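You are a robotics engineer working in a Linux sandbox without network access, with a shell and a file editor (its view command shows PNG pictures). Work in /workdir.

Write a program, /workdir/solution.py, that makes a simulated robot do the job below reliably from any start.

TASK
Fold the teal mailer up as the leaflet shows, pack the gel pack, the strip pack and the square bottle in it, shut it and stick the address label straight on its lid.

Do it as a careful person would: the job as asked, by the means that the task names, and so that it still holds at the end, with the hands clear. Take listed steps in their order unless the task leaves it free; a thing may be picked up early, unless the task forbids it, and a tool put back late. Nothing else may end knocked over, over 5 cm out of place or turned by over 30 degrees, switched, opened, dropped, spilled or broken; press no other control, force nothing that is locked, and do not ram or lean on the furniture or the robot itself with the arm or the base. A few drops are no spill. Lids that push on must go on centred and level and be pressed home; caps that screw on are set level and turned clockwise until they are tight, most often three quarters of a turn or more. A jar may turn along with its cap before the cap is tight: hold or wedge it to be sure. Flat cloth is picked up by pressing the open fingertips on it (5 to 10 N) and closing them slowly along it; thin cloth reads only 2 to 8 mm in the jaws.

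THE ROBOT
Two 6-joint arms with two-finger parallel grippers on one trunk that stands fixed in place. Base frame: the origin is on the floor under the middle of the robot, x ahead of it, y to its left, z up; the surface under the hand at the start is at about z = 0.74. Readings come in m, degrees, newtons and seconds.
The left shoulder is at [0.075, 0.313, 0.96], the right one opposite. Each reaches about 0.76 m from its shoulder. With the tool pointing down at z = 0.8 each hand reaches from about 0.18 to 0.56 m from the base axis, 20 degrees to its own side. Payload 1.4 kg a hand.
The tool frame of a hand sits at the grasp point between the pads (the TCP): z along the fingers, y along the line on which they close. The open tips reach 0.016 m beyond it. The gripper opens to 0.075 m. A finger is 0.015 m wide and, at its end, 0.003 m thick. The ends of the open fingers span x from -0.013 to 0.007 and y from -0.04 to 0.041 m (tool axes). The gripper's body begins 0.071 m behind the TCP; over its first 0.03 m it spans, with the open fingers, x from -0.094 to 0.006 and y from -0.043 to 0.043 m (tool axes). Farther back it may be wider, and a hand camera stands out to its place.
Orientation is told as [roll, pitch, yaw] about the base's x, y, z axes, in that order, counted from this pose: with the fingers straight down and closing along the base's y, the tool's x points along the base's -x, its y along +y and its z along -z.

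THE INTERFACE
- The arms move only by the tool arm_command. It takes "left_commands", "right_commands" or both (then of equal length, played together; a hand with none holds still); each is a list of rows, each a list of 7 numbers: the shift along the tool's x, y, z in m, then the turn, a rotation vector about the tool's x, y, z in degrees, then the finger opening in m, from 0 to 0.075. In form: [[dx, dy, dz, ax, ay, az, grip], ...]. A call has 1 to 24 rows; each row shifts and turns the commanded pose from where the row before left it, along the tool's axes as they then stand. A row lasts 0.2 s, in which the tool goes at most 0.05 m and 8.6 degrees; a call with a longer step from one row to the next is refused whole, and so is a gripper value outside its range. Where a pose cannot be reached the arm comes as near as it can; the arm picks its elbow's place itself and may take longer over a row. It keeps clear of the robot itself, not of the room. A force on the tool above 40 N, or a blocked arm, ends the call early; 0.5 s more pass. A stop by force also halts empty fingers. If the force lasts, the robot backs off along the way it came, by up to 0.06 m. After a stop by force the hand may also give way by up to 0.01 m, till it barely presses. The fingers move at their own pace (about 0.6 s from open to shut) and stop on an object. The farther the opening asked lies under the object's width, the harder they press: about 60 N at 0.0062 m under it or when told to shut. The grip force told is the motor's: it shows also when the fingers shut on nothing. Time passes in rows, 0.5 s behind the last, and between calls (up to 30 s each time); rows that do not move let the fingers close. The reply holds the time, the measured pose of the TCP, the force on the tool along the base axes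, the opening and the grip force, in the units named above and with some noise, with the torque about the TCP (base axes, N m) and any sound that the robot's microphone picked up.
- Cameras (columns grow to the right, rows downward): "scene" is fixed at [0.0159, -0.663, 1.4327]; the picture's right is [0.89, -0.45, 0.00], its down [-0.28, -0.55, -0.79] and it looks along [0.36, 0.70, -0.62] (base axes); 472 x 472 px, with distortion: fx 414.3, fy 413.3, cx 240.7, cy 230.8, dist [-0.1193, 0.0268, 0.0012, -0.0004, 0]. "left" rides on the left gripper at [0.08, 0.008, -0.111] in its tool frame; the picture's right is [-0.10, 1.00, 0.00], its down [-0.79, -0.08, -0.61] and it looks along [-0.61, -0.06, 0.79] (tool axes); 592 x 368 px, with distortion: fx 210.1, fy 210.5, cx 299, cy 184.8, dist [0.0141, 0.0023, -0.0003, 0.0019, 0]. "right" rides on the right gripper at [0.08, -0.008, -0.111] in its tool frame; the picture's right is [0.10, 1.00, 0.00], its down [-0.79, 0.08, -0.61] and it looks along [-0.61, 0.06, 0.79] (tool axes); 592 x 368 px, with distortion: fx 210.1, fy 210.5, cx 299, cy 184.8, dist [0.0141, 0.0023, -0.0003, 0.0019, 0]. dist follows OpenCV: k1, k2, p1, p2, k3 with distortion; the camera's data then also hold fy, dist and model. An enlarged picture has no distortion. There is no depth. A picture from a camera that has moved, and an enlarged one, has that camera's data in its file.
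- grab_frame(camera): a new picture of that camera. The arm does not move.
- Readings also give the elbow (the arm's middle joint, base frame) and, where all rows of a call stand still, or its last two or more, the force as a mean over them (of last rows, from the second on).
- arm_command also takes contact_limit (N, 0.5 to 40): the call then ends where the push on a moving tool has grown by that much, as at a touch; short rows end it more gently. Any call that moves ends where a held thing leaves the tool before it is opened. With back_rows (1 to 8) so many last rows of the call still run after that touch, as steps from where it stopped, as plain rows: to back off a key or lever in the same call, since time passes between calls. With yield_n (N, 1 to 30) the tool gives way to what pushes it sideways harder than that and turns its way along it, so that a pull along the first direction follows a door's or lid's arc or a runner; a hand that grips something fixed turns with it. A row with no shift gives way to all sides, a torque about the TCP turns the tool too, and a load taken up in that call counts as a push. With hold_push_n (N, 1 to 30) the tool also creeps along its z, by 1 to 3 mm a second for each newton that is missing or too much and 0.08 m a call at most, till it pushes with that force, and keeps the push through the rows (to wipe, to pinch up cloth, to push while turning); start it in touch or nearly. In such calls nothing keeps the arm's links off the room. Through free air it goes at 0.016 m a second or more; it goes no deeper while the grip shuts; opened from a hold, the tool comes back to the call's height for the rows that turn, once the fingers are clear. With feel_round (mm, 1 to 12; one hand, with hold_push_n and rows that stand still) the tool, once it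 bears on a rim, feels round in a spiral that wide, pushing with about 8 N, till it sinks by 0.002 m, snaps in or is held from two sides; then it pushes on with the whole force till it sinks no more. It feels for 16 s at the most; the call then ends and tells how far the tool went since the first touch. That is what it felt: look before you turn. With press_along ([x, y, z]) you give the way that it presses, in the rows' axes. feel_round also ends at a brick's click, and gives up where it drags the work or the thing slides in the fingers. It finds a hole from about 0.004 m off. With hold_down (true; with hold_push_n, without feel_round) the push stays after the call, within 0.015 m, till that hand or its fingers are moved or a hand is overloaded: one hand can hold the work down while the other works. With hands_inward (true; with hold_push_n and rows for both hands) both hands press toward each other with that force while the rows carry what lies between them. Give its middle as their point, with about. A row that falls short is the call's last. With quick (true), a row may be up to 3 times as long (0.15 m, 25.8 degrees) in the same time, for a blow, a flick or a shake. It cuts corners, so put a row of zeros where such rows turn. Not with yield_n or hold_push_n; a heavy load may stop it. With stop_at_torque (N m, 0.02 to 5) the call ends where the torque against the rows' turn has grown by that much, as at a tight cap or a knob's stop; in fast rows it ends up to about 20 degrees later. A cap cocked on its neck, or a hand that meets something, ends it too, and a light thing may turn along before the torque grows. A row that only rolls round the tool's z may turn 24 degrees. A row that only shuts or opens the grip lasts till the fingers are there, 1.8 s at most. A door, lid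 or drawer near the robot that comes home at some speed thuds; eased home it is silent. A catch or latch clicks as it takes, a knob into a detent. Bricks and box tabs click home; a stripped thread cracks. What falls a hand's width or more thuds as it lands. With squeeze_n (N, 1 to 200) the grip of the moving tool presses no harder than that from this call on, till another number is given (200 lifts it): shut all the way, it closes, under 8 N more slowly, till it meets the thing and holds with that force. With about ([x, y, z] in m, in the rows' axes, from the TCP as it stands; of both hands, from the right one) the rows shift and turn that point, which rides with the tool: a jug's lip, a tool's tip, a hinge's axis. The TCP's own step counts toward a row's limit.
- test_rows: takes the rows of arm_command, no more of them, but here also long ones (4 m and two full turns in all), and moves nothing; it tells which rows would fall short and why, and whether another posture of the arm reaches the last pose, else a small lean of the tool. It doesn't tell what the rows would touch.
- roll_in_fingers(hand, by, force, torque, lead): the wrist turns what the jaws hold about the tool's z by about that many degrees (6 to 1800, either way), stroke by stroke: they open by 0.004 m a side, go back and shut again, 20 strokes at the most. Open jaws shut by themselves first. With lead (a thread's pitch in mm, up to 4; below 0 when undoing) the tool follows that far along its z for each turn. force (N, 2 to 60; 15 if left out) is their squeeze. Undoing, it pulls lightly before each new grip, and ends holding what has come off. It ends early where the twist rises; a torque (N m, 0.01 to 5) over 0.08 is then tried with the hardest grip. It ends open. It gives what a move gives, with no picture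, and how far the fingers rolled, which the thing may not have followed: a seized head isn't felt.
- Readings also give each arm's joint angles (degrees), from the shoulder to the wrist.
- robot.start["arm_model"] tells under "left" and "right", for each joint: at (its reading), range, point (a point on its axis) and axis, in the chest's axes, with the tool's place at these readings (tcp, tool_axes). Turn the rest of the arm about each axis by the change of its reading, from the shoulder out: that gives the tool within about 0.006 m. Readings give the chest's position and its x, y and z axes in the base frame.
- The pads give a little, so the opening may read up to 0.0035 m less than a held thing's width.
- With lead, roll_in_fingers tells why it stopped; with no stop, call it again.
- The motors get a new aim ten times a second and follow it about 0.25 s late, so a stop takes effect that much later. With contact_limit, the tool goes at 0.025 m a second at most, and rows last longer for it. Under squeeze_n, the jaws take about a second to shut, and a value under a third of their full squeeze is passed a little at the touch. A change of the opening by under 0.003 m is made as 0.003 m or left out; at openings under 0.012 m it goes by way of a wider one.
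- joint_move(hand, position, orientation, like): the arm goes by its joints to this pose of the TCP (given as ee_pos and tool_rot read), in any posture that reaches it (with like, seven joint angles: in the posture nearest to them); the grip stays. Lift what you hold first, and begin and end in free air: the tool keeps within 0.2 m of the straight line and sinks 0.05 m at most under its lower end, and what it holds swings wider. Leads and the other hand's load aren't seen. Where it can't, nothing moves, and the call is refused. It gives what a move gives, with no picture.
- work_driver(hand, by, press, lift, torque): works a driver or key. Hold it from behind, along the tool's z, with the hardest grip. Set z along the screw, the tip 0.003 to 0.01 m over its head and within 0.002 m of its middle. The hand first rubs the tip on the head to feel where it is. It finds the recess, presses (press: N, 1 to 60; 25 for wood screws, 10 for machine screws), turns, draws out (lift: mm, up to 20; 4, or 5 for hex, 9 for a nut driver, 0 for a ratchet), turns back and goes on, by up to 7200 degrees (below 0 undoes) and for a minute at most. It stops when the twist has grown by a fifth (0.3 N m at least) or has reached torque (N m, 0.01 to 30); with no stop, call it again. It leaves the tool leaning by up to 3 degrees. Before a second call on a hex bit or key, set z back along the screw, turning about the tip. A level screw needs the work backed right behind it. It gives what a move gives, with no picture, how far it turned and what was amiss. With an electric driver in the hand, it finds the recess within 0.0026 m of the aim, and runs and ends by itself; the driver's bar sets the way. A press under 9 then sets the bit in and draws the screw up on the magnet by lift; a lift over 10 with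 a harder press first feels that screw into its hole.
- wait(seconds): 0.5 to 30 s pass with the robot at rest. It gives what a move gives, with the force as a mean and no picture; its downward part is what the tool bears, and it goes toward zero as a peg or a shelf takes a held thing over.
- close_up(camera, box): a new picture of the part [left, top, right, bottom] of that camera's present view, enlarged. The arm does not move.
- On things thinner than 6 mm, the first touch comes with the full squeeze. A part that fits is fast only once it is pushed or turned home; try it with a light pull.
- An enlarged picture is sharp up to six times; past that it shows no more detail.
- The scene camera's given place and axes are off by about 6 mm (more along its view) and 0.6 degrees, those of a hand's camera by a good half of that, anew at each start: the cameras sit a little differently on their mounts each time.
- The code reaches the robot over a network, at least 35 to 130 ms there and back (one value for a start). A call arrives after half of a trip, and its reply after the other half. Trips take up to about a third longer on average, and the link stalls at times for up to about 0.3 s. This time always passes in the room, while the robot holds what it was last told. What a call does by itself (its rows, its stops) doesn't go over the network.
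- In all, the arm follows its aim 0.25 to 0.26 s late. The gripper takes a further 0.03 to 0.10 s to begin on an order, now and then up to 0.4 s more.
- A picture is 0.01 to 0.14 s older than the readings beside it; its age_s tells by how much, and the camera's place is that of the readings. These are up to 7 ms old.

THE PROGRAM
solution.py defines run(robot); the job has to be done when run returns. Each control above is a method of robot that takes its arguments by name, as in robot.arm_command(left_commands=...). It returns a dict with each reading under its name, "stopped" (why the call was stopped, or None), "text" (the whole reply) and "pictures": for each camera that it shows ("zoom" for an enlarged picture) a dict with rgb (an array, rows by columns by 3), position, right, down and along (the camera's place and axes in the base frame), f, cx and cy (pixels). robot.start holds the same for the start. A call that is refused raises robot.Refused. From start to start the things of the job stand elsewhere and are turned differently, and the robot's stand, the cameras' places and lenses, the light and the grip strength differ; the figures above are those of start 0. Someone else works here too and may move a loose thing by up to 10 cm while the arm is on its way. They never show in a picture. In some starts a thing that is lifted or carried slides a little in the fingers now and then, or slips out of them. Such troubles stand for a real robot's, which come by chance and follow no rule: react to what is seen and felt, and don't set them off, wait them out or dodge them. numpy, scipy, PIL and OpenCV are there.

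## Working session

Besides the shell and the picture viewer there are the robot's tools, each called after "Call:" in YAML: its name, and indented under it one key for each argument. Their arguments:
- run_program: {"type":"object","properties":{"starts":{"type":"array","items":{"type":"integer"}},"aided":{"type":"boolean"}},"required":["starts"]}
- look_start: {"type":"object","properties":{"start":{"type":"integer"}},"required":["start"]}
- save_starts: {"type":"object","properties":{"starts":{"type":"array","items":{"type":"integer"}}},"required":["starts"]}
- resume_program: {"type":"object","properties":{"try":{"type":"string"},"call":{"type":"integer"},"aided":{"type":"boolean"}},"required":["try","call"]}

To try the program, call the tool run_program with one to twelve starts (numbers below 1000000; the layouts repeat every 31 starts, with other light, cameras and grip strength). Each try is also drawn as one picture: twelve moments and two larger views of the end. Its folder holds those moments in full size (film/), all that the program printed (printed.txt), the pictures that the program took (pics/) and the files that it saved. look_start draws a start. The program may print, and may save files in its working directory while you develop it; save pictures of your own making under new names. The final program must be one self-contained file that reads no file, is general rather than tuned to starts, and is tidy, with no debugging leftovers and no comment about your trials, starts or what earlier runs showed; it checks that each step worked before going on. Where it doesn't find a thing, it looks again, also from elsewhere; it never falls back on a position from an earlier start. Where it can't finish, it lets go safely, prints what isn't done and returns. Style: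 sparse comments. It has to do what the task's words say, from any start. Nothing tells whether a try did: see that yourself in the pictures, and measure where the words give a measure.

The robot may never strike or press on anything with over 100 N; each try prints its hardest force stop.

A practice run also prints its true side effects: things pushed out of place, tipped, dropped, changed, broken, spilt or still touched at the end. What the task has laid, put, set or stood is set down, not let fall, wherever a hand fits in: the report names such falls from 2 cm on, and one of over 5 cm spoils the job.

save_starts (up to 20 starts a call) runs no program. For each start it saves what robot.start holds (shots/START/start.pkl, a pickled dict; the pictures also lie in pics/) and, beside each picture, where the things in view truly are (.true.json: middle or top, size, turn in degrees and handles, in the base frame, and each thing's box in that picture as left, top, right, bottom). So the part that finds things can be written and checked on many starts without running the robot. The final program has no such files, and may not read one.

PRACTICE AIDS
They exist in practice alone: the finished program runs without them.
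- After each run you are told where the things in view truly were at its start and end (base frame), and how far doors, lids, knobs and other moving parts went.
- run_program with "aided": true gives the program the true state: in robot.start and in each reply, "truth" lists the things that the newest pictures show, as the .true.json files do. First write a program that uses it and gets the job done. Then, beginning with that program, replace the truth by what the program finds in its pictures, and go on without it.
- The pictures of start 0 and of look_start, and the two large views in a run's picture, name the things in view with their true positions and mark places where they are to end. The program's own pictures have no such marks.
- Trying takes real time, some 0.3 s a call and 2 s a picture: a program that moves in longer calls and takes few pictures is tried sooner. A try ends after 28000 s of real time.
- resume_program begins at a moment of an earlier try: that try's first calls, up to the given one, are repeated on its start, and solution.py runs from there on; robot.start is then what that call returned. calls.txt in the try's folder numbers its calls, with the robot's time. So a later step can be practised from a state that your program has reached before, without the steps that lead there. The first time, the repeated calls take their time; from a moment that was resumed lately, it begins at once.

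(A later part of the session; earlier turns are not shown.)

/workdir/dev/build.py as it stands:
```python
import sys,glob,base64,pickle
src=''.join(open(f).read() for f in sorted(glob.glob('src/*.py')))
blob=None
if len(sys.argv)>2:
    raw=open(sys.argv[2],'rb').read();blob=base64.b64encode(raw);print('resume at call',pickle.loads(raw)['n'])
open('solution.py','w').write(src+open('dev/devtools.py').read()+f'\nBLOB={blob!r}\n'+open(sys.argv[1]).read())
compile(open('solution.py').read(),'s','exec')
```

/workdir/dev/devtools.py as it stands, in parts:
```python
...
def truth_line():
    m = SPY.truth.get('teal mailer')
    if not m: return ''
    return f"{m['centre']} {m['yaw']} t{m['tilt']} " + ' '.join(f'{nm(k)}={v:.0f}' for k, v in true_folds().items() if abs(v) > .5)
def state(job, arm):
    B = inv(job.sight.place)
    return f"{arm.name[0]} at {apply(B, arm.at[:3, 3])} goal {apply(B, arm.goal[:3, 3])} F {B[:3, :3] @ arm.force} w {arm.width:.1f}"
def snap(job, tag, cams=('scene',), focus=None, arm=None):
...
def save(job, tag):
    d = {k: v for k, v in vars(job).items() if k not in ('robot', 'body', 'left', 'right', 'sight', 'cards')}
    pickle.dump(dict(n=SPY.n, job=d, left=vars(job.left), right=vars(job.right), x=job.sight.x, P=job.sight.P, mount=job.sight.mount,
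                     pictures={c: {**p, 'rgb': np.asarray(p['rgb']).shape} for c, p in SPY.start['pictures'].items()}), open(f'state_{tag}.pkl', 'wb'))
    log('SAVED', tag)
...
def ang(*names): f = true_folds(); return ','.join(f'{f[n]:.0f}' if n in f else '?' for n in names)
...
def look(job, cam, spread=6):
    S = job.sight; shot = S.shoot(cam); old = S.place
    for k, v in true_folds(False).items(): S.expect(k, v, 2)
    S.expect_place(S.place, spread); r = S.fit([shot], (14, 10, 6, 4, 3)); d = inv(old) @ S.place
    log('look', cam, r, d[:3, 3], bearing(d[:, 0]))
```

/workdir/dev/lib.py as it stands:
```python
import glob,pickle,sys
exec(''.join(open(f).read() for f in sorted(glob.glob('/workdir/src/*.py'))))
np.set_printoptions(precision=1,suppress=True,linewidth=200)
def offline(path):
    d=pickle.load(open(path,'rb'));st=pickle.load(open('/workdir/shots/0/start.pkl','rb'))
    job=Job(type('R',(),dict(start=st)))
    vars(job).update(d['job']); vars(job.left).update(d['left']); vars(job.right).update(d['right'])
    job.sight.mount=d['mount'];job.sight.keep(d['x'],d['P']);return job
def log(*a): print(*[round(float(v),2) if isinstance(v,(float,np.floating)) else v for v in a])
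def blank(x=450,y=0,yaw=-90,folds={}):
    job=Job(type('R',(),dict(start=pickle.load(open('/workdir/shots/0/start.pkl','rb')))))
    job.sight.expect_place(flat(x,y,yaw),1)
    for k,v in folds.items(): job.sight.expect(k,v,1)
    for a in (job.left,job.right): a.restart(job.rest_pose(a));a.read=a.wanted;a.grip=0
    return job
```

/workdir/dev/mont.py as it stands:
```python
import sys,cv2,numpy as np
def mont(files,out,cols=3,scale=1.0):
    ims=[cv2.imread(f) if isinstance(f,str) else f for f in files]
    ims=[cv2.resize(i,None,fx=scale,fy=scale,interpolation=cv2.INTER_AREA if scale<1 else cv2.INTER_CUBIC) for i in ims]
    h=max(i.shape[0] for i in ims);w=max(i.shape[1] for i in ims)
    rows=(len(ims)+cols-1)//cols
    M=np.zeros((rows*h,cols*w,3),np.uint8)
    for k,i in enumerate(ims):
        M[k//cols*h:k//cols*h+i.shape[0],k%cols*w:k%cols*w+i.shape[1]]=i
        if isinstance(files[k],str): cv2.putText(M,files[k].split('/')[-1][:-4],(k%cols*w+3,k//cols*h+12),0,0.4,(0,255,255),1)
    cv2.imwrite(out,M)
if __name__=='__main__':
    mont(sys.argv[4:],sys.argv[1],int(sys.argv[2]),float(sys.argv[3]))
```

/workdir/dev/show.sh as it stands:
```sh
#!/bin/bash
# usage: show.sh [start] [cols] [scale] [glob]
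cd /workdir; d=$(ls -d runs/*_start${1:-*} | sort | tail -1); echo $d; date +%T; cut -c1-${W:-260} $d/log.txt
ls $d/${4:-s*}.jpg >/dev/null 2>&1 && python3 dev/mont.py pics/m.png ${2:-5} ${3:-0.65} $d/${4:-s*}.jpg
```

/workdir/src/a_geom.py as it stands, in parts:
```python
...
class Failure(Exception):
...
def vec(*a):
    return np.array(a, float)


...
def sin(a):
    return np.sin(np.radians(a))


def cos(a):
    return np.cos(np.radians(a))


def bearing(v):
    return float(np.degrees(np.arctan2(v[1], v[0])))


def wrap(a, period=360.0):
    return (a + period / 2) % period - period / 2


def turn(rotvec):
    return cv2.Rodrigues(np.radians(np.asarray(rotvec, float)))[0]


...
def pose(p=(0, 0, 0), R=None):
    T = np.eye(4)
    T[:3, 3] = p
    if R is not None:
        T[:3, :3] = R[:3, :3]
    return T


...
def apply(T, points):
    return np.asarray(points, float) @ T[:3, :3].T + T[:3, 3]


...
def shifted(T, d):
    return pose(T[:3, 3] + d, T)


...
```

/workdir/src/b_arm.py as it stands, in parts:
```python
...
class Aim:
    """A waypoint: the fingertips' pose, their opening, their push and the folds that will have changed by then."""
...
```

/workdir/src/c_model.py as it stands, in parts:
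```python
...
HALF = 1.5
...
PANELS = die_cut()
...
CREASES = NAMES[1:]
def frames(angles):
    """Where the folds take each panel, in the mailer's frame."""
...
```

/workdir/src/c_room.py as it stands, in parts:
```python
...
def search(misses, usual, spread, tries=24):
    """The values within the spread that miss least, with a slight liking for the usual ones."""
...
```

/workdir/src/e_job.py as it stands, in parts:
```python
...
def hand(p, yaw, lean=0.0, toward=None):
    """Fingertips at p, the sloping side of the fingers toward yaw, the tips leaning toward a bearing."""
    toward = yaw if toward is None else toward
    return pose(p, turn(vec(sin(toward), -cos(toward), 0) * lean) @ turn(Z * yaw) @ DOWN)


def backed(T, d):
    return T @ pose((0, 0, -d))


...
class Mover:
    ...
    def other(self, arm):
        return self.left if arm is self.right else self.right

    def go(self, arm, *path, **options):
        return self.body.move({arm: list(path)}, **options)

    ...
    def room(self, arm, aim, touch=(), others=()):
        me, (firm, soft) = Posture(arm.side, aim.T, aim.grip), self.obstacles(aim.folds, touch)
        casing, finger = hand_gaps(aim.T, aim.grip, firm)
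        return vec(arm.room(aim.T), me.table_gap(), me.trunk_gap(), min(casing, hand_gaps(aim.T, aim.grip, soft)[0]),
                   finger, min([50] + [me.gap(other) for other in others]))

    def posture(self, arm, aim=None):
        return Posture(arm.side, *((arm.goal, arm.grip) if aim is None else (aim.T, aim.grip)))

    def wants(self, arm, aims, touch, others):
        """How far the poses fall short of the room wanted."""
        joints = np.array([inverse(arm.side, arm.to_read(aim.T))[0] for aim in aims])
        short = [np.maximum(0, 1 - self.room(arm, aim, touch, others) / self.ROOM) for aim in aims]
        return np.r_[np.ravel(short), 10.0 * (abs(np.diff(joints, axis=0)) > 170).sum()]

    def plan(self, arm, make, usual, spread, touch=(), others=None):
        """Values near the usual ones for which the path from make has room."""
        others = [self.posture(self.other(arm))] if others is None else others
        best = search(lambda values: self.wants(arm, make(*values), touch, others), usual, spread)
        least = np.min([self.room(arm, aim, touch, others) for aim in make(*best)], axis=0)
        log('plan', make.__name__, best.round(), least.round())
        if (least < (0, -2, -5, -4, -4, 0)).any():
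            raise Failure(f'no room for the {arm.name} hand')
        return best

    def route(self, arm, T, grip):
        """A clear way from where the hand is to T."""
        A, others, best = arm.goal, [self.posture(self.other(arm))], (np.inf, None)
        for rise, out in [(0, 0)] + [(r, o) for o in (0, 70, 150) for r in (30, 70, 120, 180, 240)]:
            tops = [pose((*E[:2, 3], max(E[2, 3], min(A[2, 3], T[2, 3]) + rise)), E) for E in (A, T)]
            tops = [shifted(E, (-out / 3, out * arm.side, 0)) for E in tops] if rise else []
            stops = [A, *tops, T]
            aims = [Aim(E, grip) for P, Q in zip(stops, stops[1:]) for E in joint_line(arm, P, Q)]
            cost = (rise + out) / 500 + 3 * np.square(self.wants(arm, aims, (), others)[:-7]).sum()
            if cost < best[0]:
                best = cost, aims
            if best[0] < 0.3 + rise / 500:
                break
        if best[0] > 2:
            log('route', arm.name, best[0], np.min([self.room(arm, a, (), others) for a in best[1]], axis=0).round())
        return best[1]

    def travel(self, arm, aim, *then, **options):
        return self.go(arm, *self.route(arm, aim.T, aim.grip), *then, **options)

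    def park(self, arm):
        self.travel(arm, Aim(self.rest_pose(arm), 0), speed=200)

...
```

```bash
cd /workdir; cp src/f_fold.py dev/old_f_fold.py; cat > src/f_fold.py <<'E'
# ---------------------------------------------------------------- folding

def family(name):
    """A panel and all that hangs on it."""
    return [name] + [n for child in CREASES if PANELS[child][0] == name for n in family(child)]


def moment(angle, length):
    """About the torque in N mm that a crease of this length takes to fold."""
    return length * (0.55 + 0.026 * angle)


class Crease:
    """A crease of a panel whose parent lies still, seen in the base frame at one place along it."""

    def __init__(self, sight, name, along):
        parent, at, out, outline = PANELS[name]
        F = sight.place @ frames(sight.folds)[parent]
        side = np.cross(out, Z)
        self.name, self.hinge = name, apply(F, at + abs(side) * along)
        self.out, self.up = F[:3, :3] @ out, F[:3, 2]
        self.radius = ((outline - at) @ out).max()
        self.length = np.ptp(outline[abs((outline - at) @ out) < 1] @ side)

    def spoke(self, angle):
        return self.out * cos(angle) + self.up * sin(angle)

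    def point(self, angle, radius, behind=HALF):
        return self.hinge + self.spoke(angle) * radius - self.spoke(angle + 90) * behind

    def angle_of(self, p, behind=HALF):
        d = p - self.hinge
        radius = np.hypot(d @ self.out, d @ self.up)
        return wrap(bearing((d @ self.out, d @ self.up)) - 90) + 90 + np.degrees(behind / radius), radius


class Folder(Mover):
    def arm_at(self, s):
        return self.right if s > 0 else self.left

    def hold_spot(self, arm, panel, spot, work, slack=(20, 8)):
        """Where the hand can press a flat panel down, clear of the other hand's work."""
        others = [self.posture(self.other(arm), aim) for aim in work]
        p = apply(self.sight.place, (*spot, 0))
        ahead = bearing(p - (60, 300 * arm.side, 0))

        def holding(x, y, yaw, lean, toward):
            T = hand(apply(self.sight.place, (x, y, 3)), yaw, lean, toward)
            return [Aim(backed(T, 30), 0)] + [Aim(T, 0, folds=aim.folds) for aim in work[-2:]]

        return holding(*self.plan(arm, holding, (*spot, ahead, 18, ahead), (*slack, 110, 16, 70), others=others))[:2]

    def hold(self, arm, spot, force=16):
        above, on = spot
        self.travel(arm, above, on, Aim(on.T, on.grip, -Z * force))

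    def let_go(self, arm):
        self.go(arm, Aim(arm.at, arm.grip), backed(arm.at, 30))

    def sweep_poses(self, arm, crease):
        """How the shut fingers stand while they take a flat panel over."""
        def poses(flip, twist_low, twist_high, lean_low, lean_mid, lean_end):
            def tip(angle, p, push=(0, 0, 0)):
                lean = np.interp(angle, (15, 90, 170), (lean_low, lean_mid, lean_end))
                twist = np.interp(angle, (15, 90), (twist_low, twist_high))
                y = -crease.out * cos(lean) + Z * sin(lean)
                z = turn(y * twist) @ (-crease.out * sin(lean) - Z * cos(lean))
                T = pose(p - y * 2.5, np.c_[np.cross(y * flip, z), y * flip, z])
                return Aim(T, 0, push, {crease.name: angle})
            return tip

        def sweeping(*values):
            tip = poses(*values)
            return [tip(a, crease.point(a, crease.radius + (12 if a == 0 else -8))) for a in (0, 45, 90, 130, 172)]

        own = 15 * np.sign(np.cross(Z, crease.out) @ (vec(60, 300 * arm.side, 0) - crease.hinge))
        return poses(*self.plan(arm, sweeping, (own / 2, own, 3, 28, 12), (14, 20, 10, 16, 16),
                                family(crease.name), [], ((1,), (-1,))))

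    def engage(self, arm, crease, tip, force):
        """The fingertip comes down beside the free edge and slides along the table up to it."""
        edge = crease.point(0, crease.radius)
        self.go(arm, tip(0, edge + crease.out * 9 + Z * 10), tip(0, edge + crease.out * 8, -Z * 2.5),
                tip(0, edge, -Z * 2.5 - crease.out * 1.5), tip(0, edge, -Z * 2 - crease.out * force), speed=50)

    def sweep(self, name, along, arm, spot):
        holder, crease = self.other(arm), Crease(self.sight, name, along)
        tip = self.sweep_poses(arm, crease)
        work = [tip(a, crease.point(a, crease.radius - 5)) for a in (0, 50, 80, 108)]
        self.hold(holder, self.hold_spot(holder, PANELS[name][0], spot, work), 18)
        above = tip(0, crease.point(0, crease.radius + 10) + Z * 30)
        self.travel(arm, above)
        look(self, arm.name, 2)
        crease = Crease(self.sight, name, along)

        def aim(angle, radius, gain=1.0):
            slope = np.interp(angle, (10, 45, 70, 95, 120, 145, 175), (20, 12, 0, -20, -48, -68, -88))
            force = min(20, gain * moment(angle, crease.length) / radius / sin(angle + slope))
            return tip(angle, crease.point(angle, radius), force * crease.spoke(180 - slope))

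        self.engage(arm, crease, tip, 5)
        log('engaged', state(self, arm))
        for a in (10, 20, 30):
            self.go(arm, aim(a, crease.radius), speed=50)
            log(a, ang(name), *crease.angle_of(arm.at[:3, 3], 3), state(self, arm))
        self.go(arm, Aim(shifted(arm.at, crease.out * 12), 0), speed=80)
        log('rest', ang(name))
        self.engage(arm, crease, tip, 4)
        log('engaged', ang(name), state(self, arm))
        for a in (25, 45, 65, 85, 108, 125, 145, 165, 180):
            self.go(arm, aim(a, crease.radius - np.interp(a, (25, 85), (3, 8))), speed=70)
            log(a, ang(name), *crease.angle_of(arm.at[:3, 3], 3), state(self, arm), truth_line()[:32])
            if a == 108:
                snap(self, 'mid')
                self.let_go(holder)
                self.go(holder, backed(holder.goal, 60))
                log('free', ang(name), truth_line()[:32])
        snap(self, 'flat')
        self.go(arm, Aim(arm.at, 0), *[tip(a, crease.point(a, crease.radius - 8)) for a in (140, 110, 80, 60)])
        self.go(arm, backed(arm.goal, 40))
        log('rest', truth_line())


class Job(Folder):
    pass
E
python3 - <<'E'
s=open('/workdir/src/e_job.py').read()
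a=s.index("    def plan(self"); b=s.index("    def route(")
s=s[:a]+'''    def plan(self, arm, make, usual, spread, touch=(), others=None, choices=((),)):
        """Values near the usual ones, after one of the choices, for which the path from make has room."""
        others = [self.posture(self.other(arm))] if others is None else others

        def cost(choice, values):
            return np.square(self.wants(arm, make(*choice, *values), touch, others)).sum()

        found = []
        for choice in sorted(choices, key=lambda choice: cost(choice, usual)):
            values = search(lambda values: self.wants(arm, make(*choice, *values), touch, others), usual, spread)
            found.append((cost(choice, values), (*choice, *values)))
            if found[-1][0] < 0.3:
                break
        best = min(found)[1]
        least = np.min([self.room(arm, aim, touch, others) for aim in make(*best)], axis=0)
        log('plan', make.__name__, np.round(best), least.round())
        if (least < (0, -2, -5, -4, -4, 0)).any():
            raise Failure(f'no room for the {arm.name} hand')
        return best

'''+s[b:]
open('/workdir/src/e_job.py','w').write(s)
E
cat > exp/e23.py <<'E'
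def experiment(job):
    job.sweep('front',25,job.right,(10,0))
    job.park(job.right);job.park(job.left);snap(job,'end');save(job,'front')
E
cat > /tmp/t.py <<'E'
exec(open('dev/lib.py').read())
import time
for x,y,yaw in ((430,-59,-93),(306,38,-103),(490,30,-129),(478,-64,23),(358,-155,-56)):
    job=blank(x,y,yaw);t=time.time()
    try:
        c=Crease(job.sight,'front',25);tip=job.sweep_poses(job.right,c)
        work=[tip(a,c.point(a,c.radius-5)) for a in (0,50,80,108)];job.hold_spot(job.left,'floor',(10,0),work)
    except Failure as e: print(e)
    print(time.time()-t,c.length,c.radius)
E
python3 /tmp/t.py; python3 dev/build.py exp/e23.py runs/030_start6/state_cal.pkl
```

```text
plan sweeping [-1.  8. 15.  3. 28. 12.] [42. 43. 65. 50. 50. 50.]
plan holding [ -6.   4. -52.  21. -89.] [ 38.  40. 194.  22.  12.   9.]
1.6806907653808594 190.0 57.3
plan sweeping [-1. -6. -5. -7. 12. 12.] [ 33.  37. -42.  50.  50.  50.]
no room for the right hand
2.4453063011169434 190.0 57.3
plan sweeping [-1.  8. 15.  3. 28. 12.] [ 28.  43. 132.  50.  50.  50.]
plan holding [ -7.   5.  50.  17. -98.] [ 31.  31. 278.  -1.   4.  -7.]
no room for the left hand
2.42765736579895 190.0 57.3
plan sweeping [  1.  -8. -15.   3.  28.  12.] [ 22.  43. 225.  50.  50.  50.]
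plan holding [ 10.   2.  15.  28. -34.] [ 57.  34. 164.  46.  30.  23.]
1.1617157459259033 190.0 57.3
plan sweeping [  1.  -8. -15.   3.  28.  12.] [14. 43. 20. 50. 50. 50.]
plan holding [ 10.   1. -36.  20. -82.] [ 25.  39. 102.  26.  15.  10.]
1.1194202899932861 190.0 57.3
resume at call 24
```

Call:
resume_program:
  try: "030_start6"
  call: 24
  aided: true

```text
start 6: the program ran to its end; ended at 45 s after 3 calls; force stops 0; side effects: wj mailer is still touched; picture: runs/033_start6/film.png
truly, at the start (base frame, m): teal mailer middle [0.43, -0.059, 0.741], turned -93.0 degrees; gel pack middle [0.517, 0.254, 0.748], turned 119.0 degrees; teal mailer inside top [0.434, -0.059, 0.743], turned -93.0 degrees; strip pack middle [0.413, 0.264, 0.748], turned 61.0 degrees; square bottle middle [0.606, 0.359, 0.755], turned 9.0 degrees; address label middle [0.503, -0.371, 0.815], turned -95.0 degrees; teal mailer right front ear middle [0.343, -0.173, 0.741], turned to -0.0 degrees (shut 90.0, open 0.0); teal mailer front wall middle [0.348, -0.055, 0.741], turned to -0.0 degrees (shut 90.0, open 0.0); teal mailer right outer wall middle [0.424, -0.186, 0.741], turned to -0.0 degrees (shut 90.0, open 0.0); teal mailer right wall top middle [0.422, -0.218, 0.741], turned to 0.0 degrees (shut 90.0, open 0.0); teal mailer right inner wall middle [0.421, -0.25, 0.741], turned to 0.0 degrees (shut 90.0, open 0.0); teal mailer left front ear middle [0.354, 0.064, 0.741], turned to -0.0 degrees (shut 90.0, open 0.0); teal mailer right back ear middle [0.506, -0.181, 0.741], turned to 0.0 degrees (shut 90.0, open 0.0); teal mailer back wall middle [0.513, -0.063, 0.741], turned to -0.0 degrees (shut 90.0, open 0.0); teal mailer left outer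 wall middle [0.436, 0.069, 0.741], turned to -0.0 degrees (shut 90.0, open 0.0); teal mailer left wall top middle [0.438, 0.101, 0.741], turned to 0.0 degrees (shut 90.0, open 0.0)
truly, at the end (base frame, m): teal mailer middle [0.43, -0.059, 0.741], turned -93.0 degrees; gel pack middle [0.517, 0.254, 0.748], turned 119.0 degrees; teal mailer inside top [0.434, -0.059, 0.743], turned -93.0 degrees; strip pack middle [0.413, 0.264, 0.748], turned 61.0 degrees; square bottle middle [0.606, 0.359, 0.755], turned 9.0 degrees; address label middle [0.503, -0.371, 0.815], turned -95.0 degrees; teal mailer back wall middle [0.513, -0.063, 0.741], turned to 0.0 degrees (shut 90.0, open 0.0); teal mailer front wall middle [0.348, -0.055, 0.741], turned to -0.0 degrees (shut 90.0, open 0.0); teal mailer right front ear middle [0.343, -0.173, 0.741], turned to 0.0 degrees (shut 90.0, open 0.0); teal mailer right outer wall middle [0.424, -0.186, 0.741], turned to 0.0 degrees (shut 90.0, open 0.0); teal mailer left outer wall middle [0.436, 0.069, 0.741], turned to 0.0 degrees (shut 90.0, open 0.0); teal mailer right back ear middle [0.506, -0.181, 0.741], turned to 0.0 degrees (shut 90.0, open 0.0); teal mailer left back ear middle [0.517, 0.056, 0.741], turned to 0.0 degrees (shut 90.0, open 0.0); teal mailer left front ear middle [0.354, 0.064, 0.741], turned to 0.0 degrees (shut 90.0, open 0.0); teal mailer right wall top middle [0.422, -0.218, 0.741], turned to -0.0 degrees (shut 90.0, open 0.0); teal mailer lid middle [0.594, -0.067, 0.741], turned to -0.0 degrees (shut 90.0, open 0.0)
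truly, parts that move: teal mailer right front ear turns from 90 (shut) to 0 (open) degrees: -0 at the start, -0 to -0 on the way, 0 at the end; teal mailer front wall turns from 90 (shut) to 0 (open) degrees: -0 at the start, -0 to -0 on the way, -0 at the end; teal mailer right outer wall turns from 90 (shut) to 0 (open) degrees: -0 at the start, -0 to -0 on the way, 0 at the end; teal mailer right wall top turns from 90 (shut) to 0 (open) degrees: 0 at the start, 0 to 0 on the way, -0 at the end; teal mailer right inner wall turns from 90 (shut) to 0 (open) degrees: 0 at the start, 0 to 0 on the way, 0 at the end; teal mailer left front ear turns from 90 (shut) to 0 (open) degrees: -0 at the start, -0 to -0 on the way, 0 at the end; teal mailer right back ear turns from 90 (shut) to 0 (open) degrees: 0 at the start, 0 to 0 on the way, 0 at the end; teal mailer back wall turns from 90 (shut) to 0 (open) degrees: -0 at the start, -0 to -0 on the way, 0 at the end
EXC
```

```bash
cd /workdir; W=200 dev/show.sh 6 3 0.8
```

```text
runs/033_start6
21:00:29
[1] plan sweeping [-1.  8. 15.  3. 28. 12.] [43. 43. 70. 50. 50. 50.]
[1] plan holding [ 15.   5. -54.  22. -81.] [ 36.  40. 194.  17.  10.   1.]
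[3]    ! arm_command  ['right hand out of reach, approached as far as the arm can: row 9 (row 9: the arm would mee']
[3] Traceback (most recent call last):
  File "solution.py", line 1068, in run
    experiment(restore(BLOB) if BLOB else Job(SPY))
    ~~~~~~~~~~^^^^^^^^^^^^^^^^^^^^^^^^^^^^^^^^^^^^^
  File "solution.py", line 1097, in experiment
    job.sweep('front',25,job.right,(10,0))
    ~~~~~~~~~^^^^^^^^^^^^^^^^^^^^^^^^^^^^^
  File "solution.py", line 966, in sweep
    self.travel(arm, above)
    ~~~~~~~~~~~^^^^^^^^^^^^
  File "solution.py", line 845, in travel
    return self.go(arm, *self.route(arm, aim.T, aim.grip), *then, **options)
           ~~~~~~~^^^^^^^^^^^^^^^^^^^^^^^^^^^^^^^^^^^^^^^^^^^^^^^^^^^^^^^^^^
  File "solution.py", line 764, in go
    return self.body.move({arm: list(path)}, **options)
           ~~~~~~~~~~~~~~^^^^^^^^^^^^^^^^^^^^^^^^^^^^^^
  File "solution.py", line 244, in move
    raise Failure('a hand cannot reach far enough')
<run_path>.Failure: a hand cannot reach far enough

[3] real 11.9 cpu 2.24
```

```bash
cd /workdir; ls; wc -l src/*.py dev/*.py; cat src/a_geom.py src/b_arm.py
```

```text
dev
exp
pics
runs
shots
solution.py
src
start0
   84 src/a_geom.py
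  176 src/b_arm.py
   75 src/c_model.py
  118 src/c_room.py
  276 src/d_sight.py
  145 src/e_job.py
  125 src/f_fold.py
    7 dev/build.py
   68 dev/calib.py
   36 dev/calib2.py
   94 dev/devtools.py
   20 dev/geom.py
   15 dev/lib.py
   13 dev/mont.py
  127 dev/old_f_fold.py
   16 dev/rect.py
   13 dev/summ.py
   20 dev/sysid.py
   16 dev/sysid2.py
   24 dev/sysid3.py
   13 dev/t.py
   24 dev/tips.py
   11 dev/top.py
   21 dev/trunk.py
 1537 total
"""Folds the teal mailer, packs it, shuts it and labels it. Lengths in mm, angles in degrees."""
import cv2
import numpy as np
from scipy.optimize import least_squares
from scipy.spatial import ConvexHull
from scipy.spatial.transform import Rotation

X, Y, Z = np.eye(3)
DOWN = np.diag([-1.0, 1.0, -1.0])
TABLE = 740.0


class Failure(Exception):
    pass


# ---------------------------------------------------------------- geometry

def vec(*a):
    return np.array(a, float)


def unit(v):
    v = np.asarray(v, float)
    return v / np.maximum(np.linalg.norm(v, axis=-1, keepdims=True), 1e-12)


def sin(a):
    return np.sin(np.radians(a))


def cos(a):
    return np.cos(np.radians(a))


def bearing(v):
    return float(np.degrees(np.arctan2(v[1], v[0])))


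def wrap(a, period=360.0):
    return (a + period / 2) % period - period / 2


def turn(rotvec):
    return cv2.Rodrigues(np.radians(np.asarray(rotvec, float)))[0]


def rotvec(R):
    return Rotation.from_matrix(R[:3, :3]).as_rotvec(degrees=True)


def pose(p=(0, 0, 0), R=None):
    T = np.eye(4)
    T[:3, 3] = p
    if R is not None:
        T[:3, :3] = R[:3, :3]
    return T


def inv(T):
    return pose(-T[:3, :3].T @ T[:3, 3], T[:3, :3].T)


def apply(T, points):
    return np.asarray(points, float) @ T[:3, :3].T + T[:3, 3]


def about(point, rv):
    R = turn(rv)
    return pose(point - R @ point, R)


def flat(x, y, yaw, z=TABLE):
    return pose((x, y, z), turn(Z * yaw))


def shifted(T, d):
    return pose(T[:3, 3] + d, T)


def blend(A, B, t):
    return pose(A[:3, 3] + t * (B[:3, 3] - A[:3, 3]), A[:3, :3] @ turn(t * rotvec(inv(A) @ B)))


# ---------------------------------------------------------------- arms

WRIST = vec(-44.0, 0, -166.3)
TIP = vec(0, 0, 16.0)
UPPER, FORE, FORE_RISE, DROP = 264.0, np.hypot(245, 60), bearing((245, 60)), 74.0
LOW = vec(-140, -88, 20, -88, -88, -118)
HIGH = vec(140, 118, 175, 88, 88, 118)
STIFFNESS = vec(80, 80, 80, 10, 11, 10) * np.radians(1000)
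FRICTION = vec(0.24, 0.54, 0.45, 0.31, 0.37, 0.33)
SIDE = {'left': 1, 'right': -1}


def forward(side, q):
    """Pose of the fingertips for joint angles q."""
    pitch, rise = q[1] + q[2] + q[3] - 180, 90 + FORE_RISE - q[1] - q[2]
    r = 20 + UPPER * sin(q[1]) + FORE * cos(rise) - DROP * sin(pitch)
    z = 960 + UPPER * cos(q[1]) + FORE * sin(rise) - DROP * cos(pitch)
    R = turn(Z * q[0]) @ turn(Y * pitch) @ turn(X * q[4]) @ turn(Z * q[5]) @ DOWN
    return pose(vec(60 + r * cos(q[0]), 300 * side + r * sin(q[0]), z) + R @ (TIP - WRIST), R)


def inverse(side, T):
    """Joint angles for a fingertip pose, and the room left to the nearest limit."""
    w = apply(T, WRIST - TIP) - (60, 300 * side, 960)
    swing = bearing(w)
    R = turn(-Z * swing) @ T[:3, :3] @ DOWN
    pitch = bearing((R[2, 2], R[0, 2]))
    lean = -np.degrees(np.arcsin(np.clip(R[1, 2], -1, 1)))
    r, z = np.hypot(w[0], w[1]) - 20 + DROP * sin(pitch), w[2] + DROP * cos(pitch)
    d = np.hypot(r, z)
    up = bearing((r, z)) + np.degrees(np.arccos(min(1, (UPPER ** 2 + d * d - FORE ** 2) / (2 * UPPER * d))))
    rise = bearing((r - UPPER * cos(up), z - UPPER * sin(up)))
    q = vec(swing, 90 - up, FORE_RISE + up - rise, pitch + 90 - FORE_RISE + rise, lean, bearing((R[1, 1], R[1, 0])))
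    return q, min((q - LOW).min(), (HIGH - q).min()) + min(0, UPPER + FORE - d)


def levers(side, q):
    """The torque on each joint for a unit push of the fingertips along x, y and z."""
    return np.array([forward(side, q + d)[:3, 3] - forward(side, q)[:3, 3] for d in np.eye(6) / 100]) * np.degrees(100)


class Aim:
    """A waypoint: the fingertips' pose, their opening, their push and the folds that will have changed by then."""

    def __init__(self, T, grip=None, push=(0, 0, 0), folds=None):
        self.T, self.grip, self.push, self.folds = T, grip, np.array(push, float), folds or {}


class Arm:
    """One arm. Its poses are those of the point between the fingertips."""

    def __init__(self, name, reading):
        self.name, self.side = name, SIDE[name]
        self.bias, self.slack = np.zeros(6), np.zeros(6)
        self.note(reading)
        self.grip = min(75.0, self.width)
        self.restart(self.read)

    def note(self, reading):
        R = Rotation.from_euler('xyz', reading[self.name + '_tool_rot'], degrees=True).as_matrix() @ DOWN
        self.read = pose(np.array(reading[self.name + '_ee_pos']) * 1000, R) @ pose(TIP)
        self.width = reading[self.name + '_grip_width'] * 1000

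    def restart(self, T):
        self.sent, self.wanted, self.push = T, T, np.zeros(3)

    def to_true(self, T, bias=None):
        q = inverse(self.side, T)[0]
        return forward(self.side, q + (self.bias if bias is None else bias)) @ inv(forward(self.side, q)) @ T

    def to_read(self, T):
        return self.to_true(T, -self.bias)

    def room(self, T):
        return inverse(self.side, self.to_read(T))[1]

    @property
    def at(self):
        return self.to_true(self.read)

    @property
    def goal(self):
        return self.to_true(self.wanted)

    @property
    def force(self):
        """The push of the fingertips, from how far the soft joints have given."""
        q = inverse(self.side, self.read)[0]
        given = inverse(self.side, self.sent)[0] - q
        A = levers(self.side, q) / (STIFFNESS * FRICTION)[:, None]
        return np.linalg.lstsq(A, given / FRICTION, rcond=None)[0]

    def commands(self, stations):
        """Poses to command so that the joints, with their give and friction, pass through these stations."""
        last, out = inverse(self.side, self.read)[0], []
        for T, grip, push in stations:
            q, room = inverse(self.side, T)
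            if room < -1:
                raise Failure(f'the {self.name} arm cannot reach far enough')
            self.slack, last = np.clip(self.slack + (q - last) / 0.25, -1, 1), q
            give = levers(self.side, q) @ push / STIFFNESS if push.any() else 0
            out.append((forward(self.side, np.clip(q + FRICTION * self.slack + give, LOW, HIGH)), grip))
        return out


def row(A, B, grip):
    step = pose(TIP) @ inv(A) @ B @ pose(-TIP)
    return [*map(float, step[:3, 3] / 1000), *map(float, rotvec(step)), float(np.clip(grip, 0, 75)) / 1000]


def rows_needed(A, B, speed, spin):
    step = row(A, B, 0)
    return max(np.linalg.norm(step[:3]) * 5000 / speed, np.linalg.norm(step[3:6]) * 5 / spin)


class Body:
    """Sends fingertip paths of one or both arms to the robot."""

    def __init__(self, robot):
        self.robot = robot
        self.left, self.right = Arm('left', robot.start), Arm('right', robot.start)

    def note(self, reply):
        self.left.note(reply)
        self.right.note(reply)
        return reply

    def move(self, paths, speed=150, spin=32, rest=0, **options):
        """paths: arm -> list of poses or aims; the lists are played in step."""
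        stations = {arm: [(arm.wanted, arm.grip, arm.push)] for arm in paths}
        for k in range(max(map(len, paths.values()))):
            legs, n = {}, 1
            for arm, path in paths.items():
                A, g, f = stations[arm][-1]
                aim = path[min(k, len(path) - 1)]
                aim = aim if isinstance(aim, Aim) else Aim(aim)
                B = arm.to_read(aim.T)
                n = max(n, rows_needed(A, B, speed, spin), np.linalg.norm(aim.push - f) / 3)
                legs[arm] = A, B, g, g if aim.grip is None else aim.grip, f, aim.push
            n = int(np.ceil(n - 1e-6))
            for arm, (A, B, g, h, f, e) in legs.items():
                stations[arm] += [(blend(A, B, t), g + (h - g) * t, f + (e - f) * t) for t in np.arange(1, n + 1) / n]
        tracks = {arm: [(arm.sent, arm.grip)] + arm.commands(s[1:] + s[-1:] * rest) for arm, s in stations.items()}
        rows = {arm: [] for arm in paths}
        for i in range(1, len(next(iter(tracks.values())))):
            n = int(max(rows_needed(t[i - 1][0], t[i][0], 240, 42) for t in tracks.values())) + 1
            for arm, t in tracks.items():
                steps = [blend(t[i - 1][0], t[i][0], j / n) for j in range(n + 1)]
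                rows[arm] += [row(A, B, t[i][1]) for A, B in zip(steps, steps[1:])]
        for arm in paths:
            arm.sent, (arm.wanted, arm.grip, arm.push) = tracks[arm][-1][0], stations[arm][-1]
        for i in range(0, len(rows[arm]), 24):
            part = {arm.name + '_commands': r[i:i + 24] for arm, r in rows.items()}
            reply = self.note(self.robot.arm_command(**part, **options))
            if reply['stopped']:
                for arm in paths:
                    arm.restart(arm.read)
                break
            if 'out of reach' in reply['text']:
                raise Failure('a hand cannot reach far enough')
        return reply

    def jump(self, arm, T):
        """A move by the joints, which also renews the commanded pose."""
        goal = arm.to_read(T)
        angles = Rotation.from_matrix(goal[:3, :3] @ DOWN).as_euler('xyz', degrees=True)
        try:
            reply = self.robot.joint_move(hand=arm.name, position=(apply(goal, -TIP) / 1000).tolist(),
                                          orientation=angles.tolist())
        except self.robot.Refused:
            return False
        self.note(reply)
        arm.restart(arm.read if reply['stopped'] else goal)
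        return not reply['stopped']
```

```bash
cd /workdir; cat src/c_model.py src/c_room.py
```

```text
# ---------------------------------------------------------------- the mailer
# Its frame: origin under the middle of the floor, x to the right, y toward the lid.

HALF = 1.5


def mirrored(half):
    return half + [(-x, y) for x, y in half[::-1]]


def die_cut():
    """name -> (parent, point on the crease, outward direction, outline) in the flat blank."""
    ear = [(95, 56.8), (139.5, 56.8), (143.3, 61), (143.3, 93), (119, 107.3), (95, 109)]
    wing = [(87, 114.3), (92, 114.7), (100, 117.3), (110, 124.5), (120, 135), (128.5, 146.5), (135, 157),
            (135, 191.7), (87, 208.8)]
    flap = [(81.8, 216), (81.8, 246), (80, 254.5), (75.4, 260.7), (69.2, 265), (61, 267)]
    panels = {'floor': (None, (0, 0), (0, 0), mirrored([(98.3, -54), (98.3, 54)])),
              'front': ('floor', (0, -54), (0, -1), mirrored([(95, -111.3), (95, -54)])),
              'back': ('floor', (0, 54), (0, 1), mirrored([(95, 54), (95, 112)])),
              'lid': ('back', (0, 112), (0, 1), mirrored([(87, 112), (87, 216)])),
              'flap': ('lid', (0, 216), (0, 1), mirrored(flap))}
    for s in (1, -1):
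        parts = {'front ear': ('front', 95, [(x, -y) for x, y in ear[::-1]]),
                 'back ear': ('back', 95, ear),
                 'wing': ('lid', 87, wing),
                 'outer': ('floor', 98.3, [(98.3, -55), (156.3, -55), (156.3, 55), (98.3, 55)]),
                 'top': (('outer', s), 156.3, [(156.3, -51), (163, -50.7), (163, 50.7), (156.3, 51)]),
                 'inner': (('top', s), 163, [(163, -50.7), (218.1, -48.4), (218.1, 48.4), (163, 50.7)])}
        for name, (parent, at, outline) in parts.items():
            panels[name, s] = parent, (s * at, 0), (s, 0), [(s * x, y) for x, y in outline[::s]]
    return {name: (parent, vec(*at, HALF), vec(*out, 0), np.array([(*p, HALF) for p in outline]))
            for name, (parent, at, out, outline) in panels.items()}


PANELS = die_cut()
NAMES = list(PANELS)
CREASES = NAMES[1:]


def frames(angles):
    """Where the folds take each panel, in the mailer's frame."""
    out = {'floor': np.eye(4)}
    for name in CREASES:
        parent, at, outward, _ = PANELS[name]
        out[name] = out[parent] @ about(at, vec(outward[1], -outward[0], 0) * angles.get(name, 0))
    return out


def cut_edges(step=4.0):
    """Points along the cut edges: panel index, place and outward direction."""
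    found = []
    for k, (name, (_, _, _, outline)) in enumerate(PANELS.items()):
        for a, b in zip(outline, np.roll(outline, -1, 0)):
            n, d = int(np.linalg.norm(b - a) / step), unit(b - a)
            out = vec(d[1], -d[0], 0)
            for t in (np.arange(n) + 0.5) / max(n, 1):
                p = a + t * (b - a)
                joined = any(cv2.pointPolygonTest(o[3][:, :2].astype('f4'), tuple((p + out / 2)[:2]), False) >= 0
                             for o in PANELS.values())
                notch, tab = name == 'front' and abs(p[0]) < 12, abs(p[0]) > 218 and 16 < abs(p[1]) < 40
                if not (joined or notch or tab):
                    found.append((k, p, out))
    for s in (1, -1):
        for t in (1, -1):
            for y in (21, 26, 31, 36):
                found += [(0, vec(s * 88.8, t * y, HALF), s * X), (0, vec(s * 93.6, t * y, HALF), -s * X)]
            found += [(0, vec(s * 91.2, t * 16.8, HALF), t * Y), (0, vec(s * 91.2, t * 39.6, HALF), -t * Y)]
    for a in (30, 60, 90, 120, 150):
        found.append((1, vec(10.4 * cos(a), 10.4 * sin(a) - 111.3, HALF), -vec(cos(a), sin(a), 0)))
    return [np.array(column) for column in zip(*found)]


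EDGE_PANEL, EDGE_AT, EDGE_OUT = cut_edges()


def panel_points(outline, step=6.0):
    rim = [a + t * (b - a) for a, b in zip(outline, np.roll(outline, -1, 0))
           for t in np.arange(0, 1, step / np.linalg.norm(b - a))]
    low, high = outline.min(0), outline.max(0)
    inside = [(x, y, HALF) for x in np.arange(low[0] + 4, high[0], 9) for y in np.arange(low[1] + 4, high[1], 9)
              if cv2.pointPolygonTest(outline[:, :2].astype('f4'), (x, y), False) > 0]
    return np.array(rim + inside)


POINTS = {name: panel_points(panel[3]) for name, panel in PANELS.items()}


# ---------------------------------------------------------------- room for the hands

NOTHING = np.zeros((0, 3))


def block(xs, ys, zs):
    return np.array([(x, y, z) for x in xs for y in ys for z in zs], float)


def solid(T, size, step=10.0):
    """Points that fill a cuboid."""
    return apply(T, block(*(np.linspace(-s / 2, s / 2, int(s / step) + 2) for s in size)))


CASING = [block((-94, 6), (-48, 48), (-117, -80)), block((-76, -12), (-32, 32), (-215, -117)),
          block((66, 100), (-22, 22), (-150, -115)), block((-20, 70), (-8, 8), (-140, -120))]
FINGER_CUTS = [block((x, 6), (0, t), (z,)) for z, x, t in ((0, -6, 3), (-22, -24, 8), (-45, -48, 18), (-62, -92, 27),
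                                                           (-80, -94, 28))]
FINGER = [np.vstack(pair) for pair in zip(FINGER_CUTS, FINGER_CUTS[1:])]
CASING_FACES, FINGER_FACES = ([np.unique(ConvexHull(part).equations.round(6), axis=0) for part in parts]
                              for parts in (CASING, FINGER))
CASING_POINTS = np.unique(np.vstack([(p[:, None] + p).reshape(-1, 3) / 2 for p in CASING]), axis=0)
BULK, BULK_RADII = np.array([(87, -8, -136), (-44, -6, -195), (-37, -2, -59)]), vec(31, 52, 88)


def fingers(width):
    return [(part + Y * width / 2) * (1, s, 1) for s in (1, -1) for part in FINGER]


def hand_points(T, width):
    return apply(T, np.vstack([CASING_POINTS] + fingers(width)))


def outside(faces, p):
    return min((p @ H[:, :3].T + H[:, 3]).max(1).min() for H in faces) if len(p) else 50.0


def hand_gaps(T, width, points):
    """How far the nearest of the points lies from the gripper's casing and from its fingers."""
    p = apply(inv(T), points)
    p = p[(abs(p - (0, 0, -105)) < (130, 90, 140)).all(1)]
    near = p[(p[:, 2] > -100) & (p[:, 0] < 30)]
    return (outside(CASING_FACES, p[p[:, 2] < -50]),
            outside(FINGER_FACES, np.c_[near[:, 0], abs(near[:, 1]) - width / 2, near[:, 2]]))


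def link_points(side, T):
    """Points along the middle of the wrist and the forearm."""
    q = inverse(side, T)[0]
    out, wrist = vec(cos(q[0]), sin(q[0]), 0), apply(T, WRIST - TIP)
    pitch = q[1] + q[2] + q[3] - 180
    knuckle = wrist + DROP * (out * sin(pitch) + Z * cos(pitch))
    elbow = vec(60, 300 * side, 960) + out * (20 + UPPER * sin(q[1])) + Z * UPPER * cos(q[1])
    return np.vstack([np.linspace(wrist, knuckle, 3), np.linspace(knuckle, elbow, 8)])


class Posture:
    """An arm as an obstacle."""

    def __init__(self, side, T, width):
        self.T, self.width, self.points, self.links = T, width, hand_points(T, width), link_points(side, T)

    def gap(self, other):
        gaps = [np.linalg.norm(self.links[:, None] - other.links, axis=2).min() - 85]
        for a, b in ((self, other), (other, self)):
            gaps += [*hand_gaps(a.T, a.width, b.points), np.linalg.norm(a.points[:, None] - b.links, axis=2).min() - 42]
        return min(gaps)

    def table_gap(self):
        z = self.points[:, 2] - TABLE
        upper = apply(inv(self.T), self.points)[:, 2] < -30
        return min(z[upper].min(), self.links[:, 2].min() - TABLE - 45)

    def trunk_gap(self):
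        x, y, z = apply(self.T, BULK).T
        gaps = [np.linalg.norm(np.maximum(v, 0), axis=0) + np.minimum(v.max(0), 0)
                for v in (np.array([x - 150, z - 845]), np.array([x - 100, abs(abs(y) - 300) - 40, z - 962]))]
        return (np.minimum(*gaps) - BULK_RADII).min()


def search(misses, usual, spread, tries=24):
    """The values within the spread that miss least, with a slight liking for the usual ones."""
    usual, spread = np.array(usual, float), np.array(spread, float)

    def residuals(u):
        return np.r_[misses(usual + u * spread), 0.25 * u]

    def cost(u):
        return np.square(residuals(u)).sum()

    best = np.zeros(len(usual))
    if cost(best) > 0.02:
        best = least_squares(residuals, best, jac=lambda u: slopes(residuals, u), bounds=(-1, 1), max_nfev=10,
                             ftol=0.02).x
    if cost(best) > 1:
        guess = min(np.random.default_rng(0).uniform(-0.8, 0.8, (tries, len(usual))), key=cost)
        best = min(best, least_squares(residuals, guess, jac=lambda u: slopes(residuals, u), bounds=(-1, 1),
                                       max_nfev=10, ftol=0.02).x, key=cost)
    return usual + best * spread


def slopes(function, x, step=0.03):
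    here = function(x)
    return np.array([function(x + d) - here for d in np.eye(len(x)) * step]).T / step
```

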